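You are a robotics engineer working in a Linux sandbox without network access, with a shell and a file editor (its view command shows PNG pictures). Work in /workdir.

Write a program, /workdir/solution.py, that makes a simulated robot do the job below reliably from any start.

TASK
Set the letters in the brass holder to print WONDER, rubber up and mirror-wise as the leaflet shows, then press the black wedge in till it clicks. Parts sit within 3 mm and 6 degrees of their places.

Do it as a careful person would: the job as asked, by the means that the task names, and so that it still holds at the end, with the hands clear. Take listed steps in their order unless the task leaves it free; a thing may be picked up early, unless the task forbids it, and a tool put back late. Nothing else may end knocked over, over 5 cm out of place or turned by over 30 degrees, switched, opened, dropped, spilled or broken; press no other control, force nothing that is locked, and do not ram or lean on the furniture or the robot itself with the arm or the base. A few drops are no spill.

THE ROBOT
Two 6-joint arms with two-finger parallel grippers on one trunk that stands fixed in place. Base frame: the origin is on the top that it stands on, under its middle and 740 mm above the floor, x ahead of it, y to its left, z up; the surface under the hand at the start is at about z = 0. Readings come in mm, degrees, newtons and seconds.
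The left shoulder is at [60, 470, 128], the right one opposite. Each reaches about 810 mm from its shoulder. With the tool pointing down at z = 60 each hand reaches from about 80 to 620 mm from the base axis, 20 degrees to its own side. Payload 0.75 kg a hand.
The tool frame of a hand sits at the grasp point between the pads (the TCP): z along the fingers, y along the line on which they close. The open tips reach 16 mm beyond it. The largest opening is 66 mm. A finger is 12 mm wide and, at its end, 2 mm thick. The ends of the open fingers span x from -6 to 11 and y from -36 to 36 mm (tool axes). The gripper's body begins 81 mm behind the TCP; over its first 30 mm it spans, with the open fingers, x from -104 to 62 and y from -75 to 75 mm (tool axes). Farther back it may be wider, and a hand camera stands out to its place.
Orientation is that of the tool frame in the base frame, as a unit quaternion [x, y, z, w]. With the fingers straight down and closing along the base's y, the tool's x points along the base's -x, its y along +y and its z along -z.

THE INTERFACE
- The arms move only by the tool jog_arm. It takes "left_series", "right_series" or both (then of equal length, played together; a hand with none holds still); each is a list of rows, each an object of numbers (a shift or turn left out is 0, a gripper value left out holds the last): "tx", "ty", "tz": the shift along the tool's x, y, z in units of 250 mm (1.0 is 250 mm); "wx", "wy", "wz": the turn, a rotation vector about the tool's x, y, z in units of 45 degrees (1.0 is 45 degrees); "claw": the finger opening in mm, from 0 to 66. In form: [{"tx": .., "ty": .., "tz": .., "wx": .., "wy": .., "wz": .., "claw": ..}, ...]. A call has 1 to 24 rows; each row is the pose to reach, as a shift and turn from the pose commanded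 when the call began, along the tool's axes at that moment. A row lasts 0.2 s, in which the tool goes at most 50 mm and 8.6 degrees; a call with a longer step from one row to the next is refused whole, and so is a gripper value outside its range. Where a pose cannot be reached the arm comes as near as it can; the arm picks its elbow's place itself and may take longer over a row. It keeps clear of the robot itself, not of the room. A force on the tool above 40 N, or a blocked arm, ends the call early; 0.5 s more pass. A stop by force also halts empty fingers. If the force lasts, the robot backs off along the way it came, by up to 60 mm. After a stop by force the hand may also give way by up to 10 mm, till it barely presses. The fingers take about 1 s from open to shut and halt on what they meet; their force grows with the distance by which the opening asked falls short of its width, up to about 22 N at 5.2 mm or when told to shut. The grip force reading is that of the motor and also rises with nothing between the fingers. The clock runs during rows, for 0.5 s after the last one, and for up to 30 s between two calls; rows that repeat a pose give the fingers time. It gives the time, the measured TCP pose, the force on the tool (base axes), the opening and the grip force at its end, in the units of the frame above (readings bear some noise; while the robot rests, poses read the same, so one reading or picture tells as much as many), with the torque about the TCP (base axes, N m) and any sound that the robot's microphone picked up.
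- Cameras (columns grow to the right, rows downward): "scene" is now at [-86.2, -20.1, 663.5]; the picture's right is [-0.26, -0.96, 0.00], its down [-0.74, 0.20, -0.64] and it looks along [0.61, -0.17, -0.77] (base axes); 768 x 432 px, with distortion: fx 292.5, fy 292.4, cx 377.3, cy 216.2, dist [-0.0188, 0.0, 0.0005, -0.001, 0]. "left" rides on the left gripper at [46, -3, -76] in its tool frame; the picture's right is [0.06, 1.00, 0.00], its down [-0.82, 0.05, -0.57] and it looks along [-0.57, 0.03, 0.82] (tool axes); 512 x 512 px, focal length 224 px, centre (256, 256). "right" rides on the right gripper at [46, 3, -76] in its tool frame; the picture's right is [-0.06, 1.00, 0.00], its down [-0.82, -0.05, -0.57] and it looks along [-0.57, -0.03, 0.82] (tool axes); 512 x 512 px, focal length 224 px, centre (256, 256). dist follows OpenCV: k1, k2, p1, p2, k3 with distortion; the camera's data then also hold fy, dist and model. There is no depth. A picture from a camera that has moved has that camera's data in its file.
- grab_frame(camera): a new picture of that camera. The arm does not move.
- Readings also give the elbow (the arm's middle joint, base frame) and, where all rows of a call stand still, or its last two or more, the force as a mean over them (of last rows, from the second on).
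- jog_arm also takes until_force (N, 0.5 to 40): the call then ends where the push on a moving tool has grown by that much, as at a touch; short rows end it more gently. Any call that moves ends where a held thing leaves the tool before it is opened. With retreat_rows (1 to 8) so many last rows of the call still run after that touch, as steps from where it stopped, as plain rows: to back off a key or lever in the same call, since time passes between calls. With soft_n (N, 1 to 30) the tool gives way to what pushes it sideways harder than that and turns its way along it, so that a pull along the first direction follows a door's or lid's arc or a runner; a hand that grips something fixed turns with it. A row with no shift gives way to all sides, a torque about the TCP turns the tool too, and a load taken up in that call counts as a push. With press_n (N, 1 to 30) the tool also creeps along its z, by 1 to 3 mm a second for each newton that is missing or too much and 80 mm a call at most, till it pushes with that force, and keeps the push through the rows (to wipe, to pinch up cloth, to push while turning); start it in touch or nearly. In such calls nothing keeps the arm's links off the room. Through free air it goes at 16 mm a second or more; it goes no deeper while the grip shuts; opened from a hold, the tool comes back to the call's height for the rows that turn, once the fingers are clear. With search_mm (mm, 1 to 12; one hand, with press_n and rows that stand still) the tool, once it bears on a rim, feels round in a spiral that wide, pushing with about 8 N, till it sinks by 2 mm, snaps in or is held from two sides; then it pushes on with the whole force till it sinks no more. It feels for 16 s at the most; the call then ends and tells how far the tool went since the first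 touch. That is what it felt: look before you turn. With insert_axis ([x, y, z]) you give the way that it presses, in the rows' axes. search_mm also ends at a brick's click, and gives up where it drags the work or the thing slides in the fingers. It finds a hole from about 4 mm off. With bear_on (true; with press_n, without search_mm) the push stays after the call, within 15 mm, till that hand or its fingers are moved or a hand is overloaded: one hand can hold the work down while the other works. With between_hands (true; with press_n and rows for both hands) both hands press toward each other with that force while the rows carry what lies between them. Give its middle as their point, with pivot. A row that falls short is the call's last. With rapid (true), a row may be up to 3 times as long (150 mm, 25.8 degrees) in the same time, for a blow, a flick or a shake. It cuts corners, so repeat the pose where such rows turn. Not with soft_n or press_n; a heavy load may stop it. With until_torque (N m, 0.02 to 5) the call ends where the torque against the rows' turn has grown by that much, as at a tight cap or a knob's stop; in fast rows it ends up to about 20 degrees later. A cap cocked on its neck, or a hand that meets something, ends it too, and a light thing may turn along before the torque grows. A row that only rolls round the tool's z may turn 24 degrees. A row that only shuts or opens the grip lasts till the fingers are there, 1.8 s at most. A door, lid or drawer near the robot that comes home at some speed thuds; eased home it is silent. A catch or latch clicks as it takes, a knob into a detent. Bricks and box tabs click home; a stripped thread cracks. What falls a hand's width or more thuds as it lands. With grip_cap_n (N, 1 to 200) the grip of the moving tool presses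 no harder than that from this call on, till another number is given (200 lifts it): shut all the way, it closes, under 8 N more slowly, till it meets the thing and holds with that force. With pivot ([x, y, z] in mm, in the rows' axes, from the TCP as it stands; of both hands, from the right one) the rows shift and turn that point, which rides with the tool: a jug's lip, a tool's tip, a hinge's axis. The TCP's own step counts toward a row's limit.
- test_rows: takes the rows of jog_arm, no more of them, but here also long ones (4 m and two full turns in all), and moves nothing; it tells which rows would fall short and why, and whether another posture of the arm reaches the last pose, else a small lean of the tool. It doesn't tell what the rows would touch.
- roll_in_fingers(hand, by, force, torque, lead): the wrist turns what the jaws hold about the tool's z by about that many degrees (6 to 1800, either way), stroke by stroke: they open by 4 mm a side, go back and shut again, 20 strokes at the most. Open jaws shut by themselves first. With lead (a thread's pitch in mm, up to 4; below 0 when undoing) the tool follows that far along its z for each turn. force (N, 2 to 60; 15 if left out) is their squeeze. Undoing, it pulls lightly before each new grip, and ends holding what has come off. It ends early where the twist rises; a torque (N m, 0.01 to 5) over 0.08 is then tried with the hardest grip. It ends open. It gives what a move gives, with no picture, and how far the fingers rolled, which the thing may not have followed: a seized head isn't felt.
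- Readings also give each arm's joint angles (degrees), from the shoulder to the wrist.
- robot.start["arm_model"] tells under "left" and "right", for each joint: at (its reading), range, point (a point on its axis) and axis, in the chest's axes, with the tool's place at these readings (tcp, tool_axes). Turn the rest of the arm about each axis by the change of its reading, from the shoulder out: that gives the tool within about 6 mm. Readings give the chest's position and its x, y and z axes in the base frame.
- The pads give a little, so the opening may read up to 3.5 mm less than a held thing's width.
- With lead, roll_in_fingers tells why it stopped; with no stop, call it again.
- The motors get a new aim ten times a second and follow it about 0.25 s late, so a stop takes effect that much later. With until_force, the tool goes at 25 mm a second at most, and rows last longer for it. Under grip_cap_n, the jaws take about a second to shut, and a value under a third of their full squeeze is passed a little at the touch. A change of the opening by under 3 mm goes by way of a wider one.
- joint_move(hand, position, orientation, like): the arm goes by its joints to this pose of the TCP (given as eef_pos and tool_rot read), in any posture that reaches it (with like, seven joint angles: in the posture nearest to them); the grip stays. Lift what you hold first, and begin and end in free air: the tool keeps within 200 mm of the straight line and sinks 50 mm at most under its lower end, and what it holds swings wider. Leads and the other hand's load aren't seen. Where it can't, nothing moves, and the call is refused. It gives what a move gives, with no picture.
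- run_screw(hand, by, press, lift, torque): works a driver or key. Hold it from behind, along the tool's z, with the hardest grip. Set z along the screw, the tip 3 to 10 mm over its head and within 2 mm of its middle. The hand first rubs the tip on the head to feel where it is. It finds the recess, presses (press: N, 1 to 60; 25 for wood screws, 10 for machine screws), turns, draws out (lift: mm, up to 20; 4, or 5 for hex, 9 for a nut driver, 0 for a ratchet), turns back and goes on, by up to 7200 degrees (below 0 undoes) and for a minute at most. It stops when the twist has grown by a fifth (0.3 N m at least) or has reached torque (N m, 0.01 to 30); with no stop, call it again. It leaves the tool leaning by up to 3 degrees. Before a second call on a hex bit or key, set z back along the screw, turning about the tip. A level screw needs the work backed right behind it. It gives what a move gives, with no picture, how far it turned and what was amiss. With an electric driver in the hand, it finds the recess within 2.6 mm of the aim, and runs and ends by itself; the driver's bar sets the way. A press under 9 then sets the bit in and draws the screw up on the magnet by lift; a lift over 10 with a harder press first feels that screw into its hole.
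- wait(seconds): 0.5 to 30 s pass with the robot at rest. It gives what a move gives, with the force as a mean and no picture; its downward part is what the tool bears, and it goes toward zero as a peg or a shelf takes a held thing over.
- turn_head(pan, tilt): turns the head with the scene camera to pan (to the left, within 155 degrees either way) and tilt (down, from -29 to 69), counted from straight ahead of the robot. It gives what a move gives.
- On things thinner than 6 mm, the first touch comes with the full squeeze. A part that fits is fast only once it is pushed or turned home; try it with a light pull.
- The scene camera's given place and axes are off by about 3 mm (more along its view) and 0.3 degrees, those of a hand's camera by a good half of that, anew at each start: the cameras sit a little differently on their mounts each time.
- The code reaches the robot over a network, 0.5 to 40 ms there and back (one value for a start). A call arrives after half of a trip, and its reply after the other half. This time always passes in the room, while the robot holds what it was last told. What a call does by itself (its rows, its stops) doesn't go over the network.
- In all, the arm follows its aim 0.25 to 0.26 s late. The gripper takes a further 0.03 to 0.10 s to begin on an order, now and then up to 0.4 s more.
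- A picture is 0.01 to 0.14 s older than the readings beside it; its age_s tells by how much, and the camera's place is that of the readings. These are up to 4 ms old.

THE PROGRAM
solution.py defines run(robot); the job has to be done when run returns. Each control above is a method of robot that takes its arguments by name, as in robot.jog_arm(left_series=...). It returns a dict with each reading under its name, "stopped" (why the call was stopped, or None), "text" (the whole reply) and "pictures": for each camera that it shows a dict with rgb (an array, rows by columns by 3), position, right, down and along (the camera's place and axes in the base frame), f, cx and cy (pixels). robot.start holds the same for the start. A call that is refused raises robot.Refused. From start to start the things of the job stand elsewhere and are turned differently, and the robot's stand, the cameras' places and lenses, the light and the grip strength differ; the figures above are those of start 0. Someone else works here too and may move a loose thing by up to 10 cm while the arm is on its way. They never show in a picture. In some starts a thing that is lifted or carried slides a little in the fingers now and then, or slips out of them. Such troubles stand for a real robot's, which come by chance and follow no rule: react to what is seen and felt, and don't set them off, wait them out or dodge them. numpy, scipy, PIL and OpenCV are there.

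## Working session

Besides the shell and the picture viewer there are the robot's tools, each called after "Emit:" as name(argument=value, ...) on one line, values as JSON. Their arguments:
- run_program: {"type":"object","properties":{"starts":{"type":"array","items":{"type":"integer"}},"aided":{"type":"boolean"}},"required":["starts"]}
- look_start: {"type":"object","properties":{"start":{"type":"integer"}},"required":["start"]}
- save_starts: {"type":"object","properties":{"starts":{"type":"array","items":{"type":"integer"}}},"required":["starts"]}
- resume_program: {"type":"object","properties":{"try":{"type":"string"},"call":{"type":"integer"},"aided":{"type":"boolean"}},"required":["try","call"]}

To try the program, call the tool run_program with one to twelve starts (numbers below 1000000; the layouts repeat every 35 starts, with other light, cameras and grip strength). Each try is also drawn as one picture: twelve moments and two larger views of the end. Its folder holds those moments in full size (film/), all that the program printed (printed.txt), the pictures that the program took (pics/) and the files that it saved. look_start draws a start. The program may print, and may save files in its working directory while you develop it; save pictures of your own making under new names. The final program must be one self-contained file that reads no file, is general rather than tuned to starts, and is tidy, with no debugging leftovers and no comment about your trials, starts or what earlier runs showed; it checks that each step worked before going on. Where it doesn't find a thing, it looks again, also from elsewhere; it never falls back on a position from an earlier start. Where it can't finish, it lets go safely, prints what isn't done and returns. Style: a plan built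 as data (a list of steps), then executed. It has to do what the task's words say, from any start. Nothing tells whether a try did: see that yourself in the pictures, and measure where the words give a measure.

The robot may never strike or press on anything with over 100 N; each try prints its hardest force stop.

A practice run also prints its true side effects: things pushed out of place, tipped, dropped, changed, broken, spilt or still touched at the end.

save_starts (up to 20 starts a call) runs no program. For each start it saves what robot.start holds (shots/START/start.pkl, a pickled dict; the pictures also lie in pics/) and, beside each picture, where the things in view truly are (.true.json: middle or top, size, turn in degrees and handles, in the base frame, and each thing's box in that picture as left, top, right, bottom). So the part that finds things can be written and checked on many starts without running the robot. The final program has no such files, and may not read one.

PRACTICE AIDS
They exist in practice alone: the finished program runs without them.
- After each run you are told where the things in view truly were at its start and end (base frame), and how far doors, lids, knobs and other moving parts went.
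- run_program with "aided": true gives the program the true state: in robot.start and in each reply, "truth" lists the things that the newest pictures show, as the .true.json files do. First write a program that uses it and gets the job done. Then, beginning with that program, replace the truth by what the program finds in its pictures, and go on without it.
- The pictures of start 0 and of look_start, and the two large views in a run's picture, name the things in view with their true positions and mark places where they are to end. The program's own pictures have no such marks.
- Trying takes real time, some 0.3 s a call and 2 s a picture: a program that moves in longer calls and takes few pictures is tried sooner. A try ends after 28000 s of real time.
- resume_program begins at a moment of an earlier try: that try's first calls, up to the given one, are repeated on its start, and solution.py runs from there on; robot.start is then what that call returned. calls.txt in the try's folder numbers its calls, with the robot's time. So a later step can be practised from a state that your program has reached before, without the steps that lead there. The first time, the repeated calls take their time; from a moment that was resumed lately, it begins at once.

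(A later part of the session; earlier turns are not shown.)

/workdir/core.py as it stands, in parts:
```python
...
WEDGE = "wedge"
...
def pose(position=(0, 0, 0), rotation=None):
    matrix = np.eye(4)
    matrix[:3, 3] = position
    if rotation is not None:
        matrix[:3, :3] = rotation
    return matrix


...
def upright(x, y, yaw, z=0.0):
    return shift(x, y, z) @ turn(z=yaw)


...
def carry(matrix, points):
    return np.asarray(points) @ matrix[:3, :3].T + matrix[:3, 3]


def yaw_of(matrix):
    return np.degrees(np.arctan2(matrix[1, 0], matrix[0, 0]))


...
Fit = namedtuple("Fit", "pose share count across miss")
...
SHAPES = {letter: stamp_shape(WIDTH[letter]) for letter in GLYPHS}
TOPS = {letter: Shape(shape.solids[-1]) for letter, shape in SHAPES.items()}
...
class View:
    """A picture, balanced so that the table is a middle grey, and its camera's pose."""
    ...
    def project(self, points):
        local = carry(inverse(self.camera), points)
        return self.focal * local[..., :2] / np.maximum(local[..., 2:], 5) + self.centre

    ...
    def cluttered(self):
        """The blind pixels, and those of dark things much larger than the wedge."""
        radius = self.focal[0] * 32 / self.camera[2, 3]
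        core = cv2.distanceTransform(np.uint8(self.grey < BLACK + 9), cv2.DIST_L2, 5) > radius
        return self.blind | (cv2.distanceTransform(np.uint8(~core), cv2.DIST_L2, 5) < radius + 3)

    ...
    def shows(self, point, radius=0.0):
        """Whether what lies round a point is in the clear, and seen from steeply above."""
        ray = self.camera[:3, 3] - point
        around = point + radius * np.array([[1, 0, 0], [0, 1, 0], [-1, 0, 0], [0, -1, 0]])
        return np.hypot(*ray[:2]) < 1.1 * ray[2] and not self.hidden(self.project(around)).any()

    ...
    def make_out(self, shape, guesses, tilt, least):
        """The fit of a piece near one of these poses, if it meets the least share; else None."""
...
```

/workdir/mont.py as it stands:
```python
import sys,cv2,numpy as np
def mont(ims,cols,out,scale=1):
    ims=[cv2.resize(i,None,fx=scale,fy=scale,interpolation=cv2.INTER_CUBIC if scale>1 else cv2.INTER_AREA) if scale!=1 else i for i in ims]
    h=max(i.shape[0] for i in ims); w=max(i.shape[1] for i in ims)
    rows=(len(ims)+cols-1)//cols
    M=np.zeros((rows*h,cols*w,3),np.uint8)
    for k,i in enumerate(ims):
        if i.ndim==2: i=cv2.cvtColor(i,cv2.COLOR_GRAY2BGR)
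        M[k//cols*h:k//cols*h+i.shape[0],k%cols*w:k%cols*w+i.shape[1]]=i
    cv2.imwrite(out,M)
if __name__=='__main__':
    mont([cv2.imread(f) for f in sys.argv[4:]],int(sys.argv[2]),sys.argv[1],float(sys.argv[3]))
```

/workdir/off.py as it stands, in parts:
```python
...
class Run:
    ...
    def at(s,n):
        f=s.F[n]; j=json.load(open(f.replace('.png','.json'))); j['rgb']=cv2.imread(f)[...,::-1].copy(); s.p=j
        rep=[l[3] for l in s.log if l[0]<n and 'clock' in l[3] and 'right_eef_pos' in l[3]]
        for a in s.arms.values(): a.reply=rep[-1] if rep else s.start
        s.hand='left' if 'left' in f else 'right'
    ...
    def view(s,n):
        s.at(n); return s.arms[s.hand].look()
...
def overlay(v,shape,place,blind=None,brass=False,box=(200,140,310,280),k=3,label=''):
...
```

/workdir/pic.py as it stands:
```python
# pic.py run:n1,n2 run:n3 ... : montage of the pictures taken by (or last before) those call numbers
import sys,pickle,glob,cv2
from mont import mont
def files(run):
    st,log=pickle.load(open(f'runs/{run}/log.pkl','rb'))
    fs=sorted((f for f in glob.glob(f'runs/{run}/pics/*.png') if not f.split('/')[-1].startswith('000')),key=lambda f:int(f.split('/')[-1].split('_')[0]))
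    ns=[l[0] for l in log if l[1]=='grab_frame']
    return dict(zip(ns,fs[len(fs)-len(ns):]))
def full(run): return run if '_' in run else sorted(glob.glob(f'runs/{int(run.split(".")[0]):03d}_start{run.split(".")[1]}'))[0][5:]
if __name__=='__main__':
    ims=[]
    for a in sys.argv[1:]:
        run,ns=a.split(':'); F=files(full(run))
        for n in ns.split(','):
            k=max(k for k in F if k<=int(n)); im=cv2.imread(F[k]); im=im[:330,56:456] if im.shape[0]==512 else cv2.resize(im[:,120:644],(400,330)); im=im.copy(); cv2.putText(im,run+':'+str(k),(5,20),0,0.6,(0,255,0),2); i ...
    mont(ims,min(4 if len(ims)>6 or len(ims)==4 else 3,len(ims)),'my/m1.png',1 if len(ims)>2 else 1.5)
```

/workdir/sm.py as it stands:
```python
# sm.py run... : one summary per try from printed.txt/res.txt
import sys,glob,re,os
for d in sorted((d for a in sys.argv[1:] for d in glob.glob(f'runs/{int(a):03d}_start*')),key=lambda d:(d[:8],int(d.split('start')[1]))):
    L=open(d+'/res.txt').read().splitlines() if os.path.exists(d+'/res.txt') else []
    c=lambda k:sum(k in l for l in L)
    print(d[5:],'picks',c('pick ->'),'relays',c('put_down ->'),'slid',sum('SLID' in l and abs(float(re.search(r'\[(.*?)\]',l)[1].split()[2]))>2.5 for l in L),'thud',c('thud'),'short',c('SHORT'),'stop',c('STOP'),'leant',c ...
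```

```bash
cd /workdir && python3 sm.py 51; grep -n "" runs/051_start228/res.txt | awk -F: '{ $1=""; print }' | awk '/pick wedge/{f=1} f' | grep -v "fit make\|recover" | cut -c1-215 | head -60
```

```text
051_start215 picks 10 relays 1 slid 1 thud 0 short 0 stop 1 leant 0 maxF 15 left 2 calls 305
051_start217 picks 8 relays 1 slid 0 thud 0 short 0 stop 0 leant 0 maxF 9 left 4 calls 252
051_start219 picks 7 relays 0 slid 0 thud 0 short 0 stop 0 leant 0 maxF 15 left 0 calls 348
051_start223 picks 9 relays 1 slid 1 thud 0 short 0 stop 1 leant 0 maxF 15 left 1 calls 317
051_start225 picks 12 relays 4 slid 0 thud 0 short 0 stop 0 leant 0 maxF 8 left 7 calls 330
051_start228 picks 14 relays 0 slid 0 thud 0 short 0 stop 0 leant 0 maxF 18 left 0 calls 3427
051_start231 picks 9 relays 1 slid 1 thud 0 short 0 stop 1 leant 0 maxF 9 left 2 calls 270
051_start233 picks 10 relays 3 slid 1 thud 0 short 0 stop 0 leant 0 maxF 9 left 5 calls 374
051_start235 picks 7 relays 0 slid 0 thud 0 short 0 stop 0 leant 0 maxF 10 left 0 calls 295
051_start237 picks 8 relays 0 slid 3 thud 0 short 0 stop 1 leant 0 maxF 13 left 0 calls 288
051_start239 picks 8 relays 1 slid 0 thud 0 short 0 stop 0 leant 0 maxF 11 left 2 calls 286
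051_start241 picks 8 relays 1 slid 0 thud 0 short 0 stop 0 leant 0 maxF 12 left 0 calls 319
 242   272  pick wedge
 306   276   study -> wedge(181,-436,148) S(344,-475,94) A(274,-80,-89) strangers [(193, -316), (209, -300), (182, -336)] off [-0.3 -0.2 -0.2  4.5 -0.5 -1.2]
 306   276   sight_piece -> [ 172.5 -431.2   -1.7] [  0.   0. 148.] true [ 179. -419.    0.] [  0.   0. -35.]
 307   276  pick -> None right w 34.8 direct 1 hold None
 307   276  pick wedge
 309   279   sight_holder -> [ 228.4 -336.8   -2.9] [ 0.  -0.  53.9] 
 414   292   study -> wedge(191,-434,146) S(344,-475,94) A(274,-80,-89) strangers [(182, -336)] off [-0.3 -0.3 -0.3  4.6 -0.6 -1.2]
 414   292   sight_piece -> [ 169.9 -429.8   -3.5] [  0.   -0.  146.2] true [ 179. -419.    0.] [  0.   0. -35.]
 415   292  pick -> None right w 34.8 direct 0 hold None
 415   292  pick wedge
 417   295   sight_holder -> [ 233.4 -334.2   -2.4] [ 0.  -0.  53.7] 
 421   303   survey -> S(344,-475,94) A(274,-80,-89) strangers [(171, -415)] H [ 216.3 -327.6    0. ] [ 0.   0.  50.5]
 421   303   search_holder wedge
 423   306    sight_holder -> [ 229.  -336.3   -3. ] [ 0. -0. 54.] 
 423   306   search_holder -> TRUE in holder [-99.5 -26.5  14. ] tilt 0
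 543   313   study -> S(344,-475,94) A(274,-80,-89) wedge(182,-437,147) strangers [(193, -314), (182, -335), (209, -298)] off [-0.3 -0.2 -0.2  4.7 -0.5 -1.2]
 543   313   sight_piece -> [ 172.2 -430.4   -1.2] [ -0.   -0.  147.7] true [ 179. -419.    0.] [  0.   0. -35.]
 544   313  pick -> None right w 34.8 direct 1 hold None
 544   313  pick wedge
 546   315   sight_holder -> [ 227.6 -336.8   -3. ] [ 0.   0.  53.8] 
 702   328   study -> S(344,-475,94) A(274,-80,-89) strangers [(182, -335)] off [-0.3 -0.2 -0.2  4.8 -0.5 -1.1]
 702   328   !! pick the wedge is no longer there
 709   336  survey -> S(344,-475,94) A(274,-80,-89) strangers [(171, -415)] H [ 216.3 -327.4    0. ] [ 0.   0.  50.6]
 709   336  pick wedge
 711   339   sight_holder -> [ 228.9 -336.5   -3.2] [-0.  -0.  53.9] 
 875   348   study -> S(344,-475,94) A(274,-80,-89) strangers [] off [-0.3 -0.2 -0.2  4.9 -0.5 -1.1]
 875   348   !! pick the wedge is no longer there
 878   352  survey -> S(344,-475,94) A(274,-80,-89) strangers [(171, -415)] H [ 216.3 -327.6    0. ] [ 0.   0.  50.6]
 878   352  pick wedge
 880   356   sight_holder -> [ 229. -336.   -3.] [-0.  0. 54.] 
 1036   368   study -> S(344,-475,94) A(274,-80,-89) wedge(191,-432,147) strangers [] off [-0.2 -0.1 -0.1  4.9 -0.5 -1.2]
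 1036   368   sight_piece -> [ 169.2 -428.9   -3.4] [ -0.   -0.  148.4] true [ 179. -419.    0.] [  0.   0. -35.]
 1037   368  pick -> None right w 34.8 direct 0 hold None
 1037   368  pick wedge
 1198   384   study -> S(344,-475,94) A(274,-80,-89) strangers [] off [-0.2 -0.1 -0.1  4.9 -0.5 -1.1]
 1198   384   !! pick the wedge is no longer there
 1202   388  survey -> S(344,-475,94) A(274,-80,-89) strangers [(171, -415)] H [ 216.5 -327.5    0. ] [ 0.   0.  50.5]
 1202   388  pick wedge
 1204   391   sight_holder -> [ 228.8 -336.3   -3.5] [-0.  0. 54.] 
 1352   400   study -> S(344,-475,94) A(274,-80,-89) strangers [] off [-0.2 -0.1 -0.1  4.9 -0.5 -1.1]
 1352   400   !! pick the wedge is no longer there
 1356   404  survey -> S(344,-475,94) A(274,-80,-89) strangers [(171, -415)] H [ 216.2 -327.6    0. ] [ 0.   0.  50.7]
 1356   404  pick wedge
 1358   407   sight_holder -> [ 228.8 -336.1   -3.5] [ 0.   0.  53.9] 
 1497   415   study -> S(344,-475,94) A(274,-80,-89) wedge(181,-435,148) strangers [(194, -313), (183, -334), (209, -298)] off [-0.2 -0.1 -0.1  4.9 -0.5 -1.1]
 1497   415   sight_piece -> [ 172.8 -430.5   -0.6] [ -0.    0.  147.6] true [ 179. -419.    0.] [  0.   0. -35.]
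 1498   415  pick -> None right w 34.8 direct 1 hold None
 1498   415  pick wedge
 1500   418   sight_holder -> [ 227.4 -336.3   -2.8] [ 0.   0.  53.8] 
 1645   426   study -> A(274,-80,-89) wedge(178,-432,146) S(342,-465,93) strangers [(193, -323)] off [-0.2 -0.1 -0.1  5.  -0.6 -1.1]
 1645   426   sight_piece -> [ 178.3 -432.1   -0.6] [  0.    0.  146.6] true [ 179. -419.    0.] [  0.   0. -35.]
 1650   428   !! pick the wedge is not where it was
 1651   431  pick wedge
 1654   433   sight_holder -> [ 227.7 -336.1   -3. ] [-0.   0.  53.6] 
 1656   435   study -> A(274,-80,-89) S(341,-464,92) strangers [] off [-0.2 -0.2 -0.2  5.  -0.6 -1. ]
 1659   440   survey -> A(274,-80,-89) S(341,-464,92) strangers [(171, -415)] H [ 216.3 -327.6    0. ] [ 0.   0.  50.6]
 1659   440   search_holder wedge
 1661   443    sight_holder -> [ 228.7 -335.9   -3.1] [-0.  -0.  53.8] 
 1661   443   search_holder -> TRUE in holder [-99.5 -26.5  14. ] tilt 0
 1663   446   study -> A(274,-80,-89) S(341,-465,92) strangers [] off [-0.2 -0.1 -0.1  5.  -0.6 -1.1]
```

```bash
cd /workdir && python3 pic.py 51.228:306,414,702,875,1198,1645,1650,1656; grep -n "" runs/051_start228/res.txt | awk -F: '{ $1=""; print }' | awk '/pick wedge/{f=1} f' | grep "!!\|study" | cut -c1-120 | tail -32 | awk '{print $1,$3,$4,$5,$6,$7,$8,$9}' | cut -c1-100 | tail -22
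```

```text
2555 !! pick the wedge is no longer
2562 study -> A(274,-80,-89) S(341,-463,92) strangers [] off
2569 study -> A(274,-80,-89) S(342,-463,94) strangers [] off
2576 study -> A(274,-80,-89) S(342,-464,93) strangers [] off
2740 study -> A(274,-80,-89) S(342,-464,93) wedge(190,-440,-29,L90) strangers []
2770 study -> A(274,-80,-89) S(342,-464,93) wedge(193,-423,-33,L90) strangers []
2777 study -> A(274,-80,-89) S(342,-464,93) strangers [] off
2785 study -> A(274,-80,-89) S(342,-464,93) strangers [] off
2945 study -> A(274,-80,-89) S(341,-463,94) strangers [(193, -323)]
2945 !! pick the wedge is no longer
2952 study -> A(274,-80,-89) S(342,-463,93) wedge(179,-432,147) strangers []
3071 study -> A(274,-80,-89) S(342,-463,93) strangers [] off
3071 !! pick the wedge is no longer
3078 study -> A(274,-80,-89) S(341,-464,92) strangers [] off
3089 study -> A(274,-80,-89) S(341,-464,92) strangers [] off
3097 study -> A(274,-80,-89) S(341,-463,93) strangers [] off
3246 study -> A(274,-80,-89) S(341,-463,93) wedge(191,-433,148) strangers []
3256 study -> A(274,-80,-89) S(341,-463,93) strangers [] off
3268 study -> A(274,-80,-89) S(341,-463,93) strangers [] off
3275 study -> A(274,-80,-89) S(342,-463,93) strangers [] off
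3427 study -> A(274,-80,-89) S(342,-463,93) strangers [(194, -311),
3427 !! pick the wedge is no longer
```

View /workdir/my/m1.png

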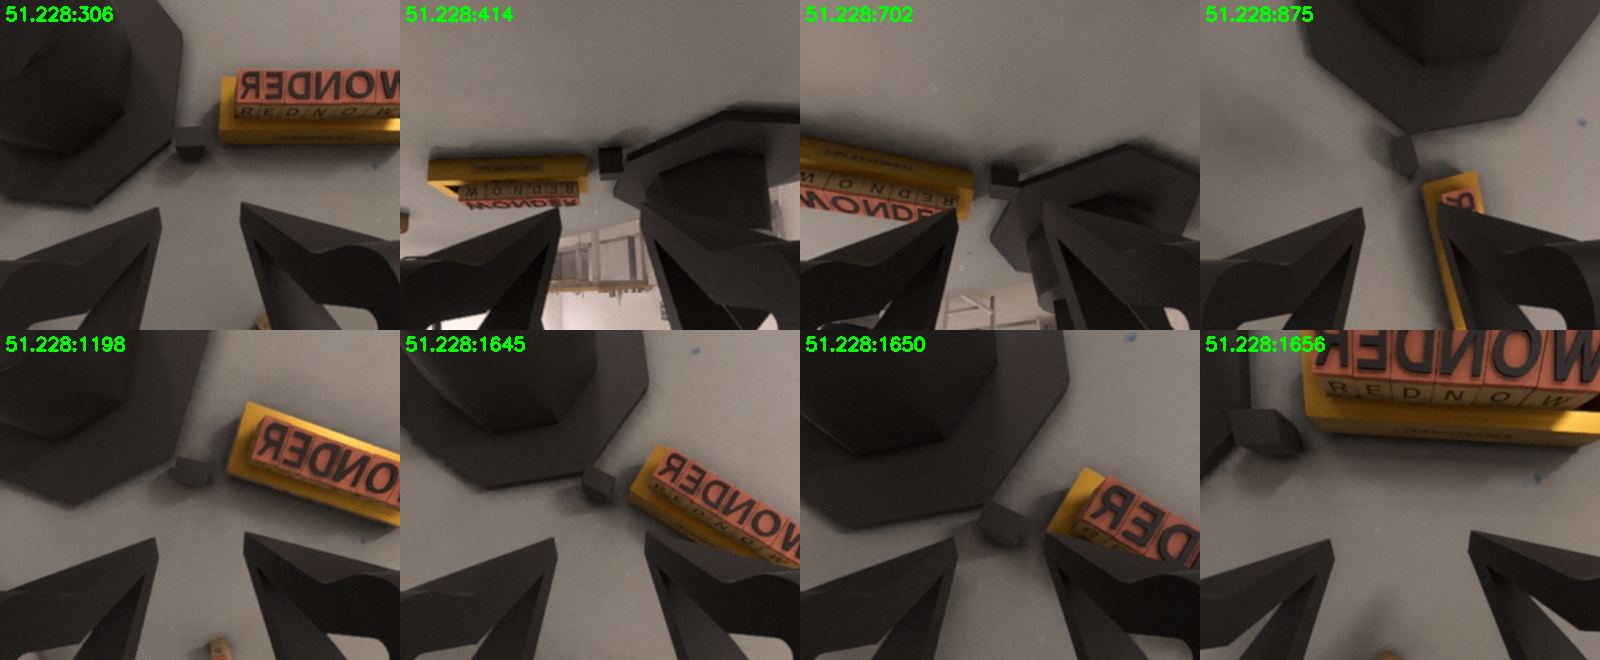

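```bash
cd /workdir && cat > b3.py <<'E'
from off import *
r=Run(sys.argv[1]); ims=[]
def offs(n):
    l=[l for l in r.lines if 'off [' in l and int(l.split()[0])<=n][-1]
    return np.array(l.split('off [')[1].split(']')[0].split(),float)
for n in map(int,sys.argv[2].split(',')):
    r.at(n); r.arms[r.hand].offsets=offs(n); v=r.view(n)
    T=[t for l in r.log if l[0]<=n for t in (l[3].get('truth') or []) if t['name']=='locking wedge'][-1]
    g=upright(T['centre'][0]+float(sys.argv[3]),T['centre'][1]+float(sys.argv[4]),T['yaw'])
    px=np.int32(v.project(carry(g,(0,0,14)))); box=(max(px[0]-55,0),max(px[1]-50,0),max(px[0]-55,0)+110,max(px[1]-50,0)+100)
    cl=v.cluttered()
    for sh in (SHAPES[WEDGE],TOPS[WEDGE]):
        f=v.make_out(sh,[g],0.5,0.0)
        if f is None: print(n,'none'); f=Fit(g,0,0,0,0)
        print(n,'shows',v.shows(carry(g,(0,0,14)),16),'share %.2f n %d miss %.2f'%(f.share,f.count,f.miss),f.pose[:3,3],'%.0f'%yaw_of(f.pose),'cam',v.camera[:3,3])
        vv=View.__new__(View); vv.__dict__=dict(v.__dict__); vv.rgb=v.rgb*1.8; vv.rgb[cl>0,2]+=40
        ims.append(overlay(vv,sh,f.pose,cl,box=box,label='%d %.2f %d'%(n,f.share,f.count)))
mont(ims,4,'my/m1.png',1)
E
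python3 b3.py 51.228 306,414,702,875,1198,1650 0 -12
```

```text
306 shows True share 0.41 n 7 miss 0.92 [ 186.9 -438.3    2.9] -32 cam [ 247.6 -467.   192.6]
306 shows True share 0.61 n 11 miss 0.65 [ 172.4 -431.1   -1.3] -32 cam [ 247.6 -467.   192.6]
414 shows False share 0.92 n 11 miss 0.33 [ 170.2 -429.6   -3.8] -34 cam [ 339.2 -532.9  127.4]
414 shows False share 0.94 n 15 miss 0.26 [ 169.7 -429.3   -4.2] -34 cam [ 339.2 -532.9  127.4]
702 none
702 shows True share 0.00 n 0 miss 0.00 [ 179. -431.    0.] -35 cam [ 293.7 -472.8  157.3]
702 shows True share 0.44 n 7 miss 0.89 [ 179.1 -433.8   -0.1] -32 cam [ 293.7 -472.8  157.3]
875 none
875 shows True share 0.00 n 0 miss 0.00 [ 179. -431.    0.] -35 cam [ 215.8 -408.9  194.5]
875 none
875 shows True share 0.00 n 0 miss 0.00 [ 179. -431.    0.] -35 cam [ 215.8 -408.9  194.5]
1198 none
1198 shows True share 0.00 n 0 miss 0.00 [ 179. -431.    0.] -35 cam [ 191.3 -427.9  189.9]
1198 none
1198 shows True share 0.00 n 0 miss 0.00 [ 179. -431.    0.] -35 cam [ 191.3 -427.9  189.9]
1650 none
1650 shows True share 0.00 n 0 miss 0.00 [ 179. -431.    0.] -35 cam [ 209.4 -431.1  141.9]
1650 none
1650 shows True share 0.00 n 0 miss 0.00 [ 179. -431.    0.] -35 cam [ 209.4 -431.1  141.9]
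```

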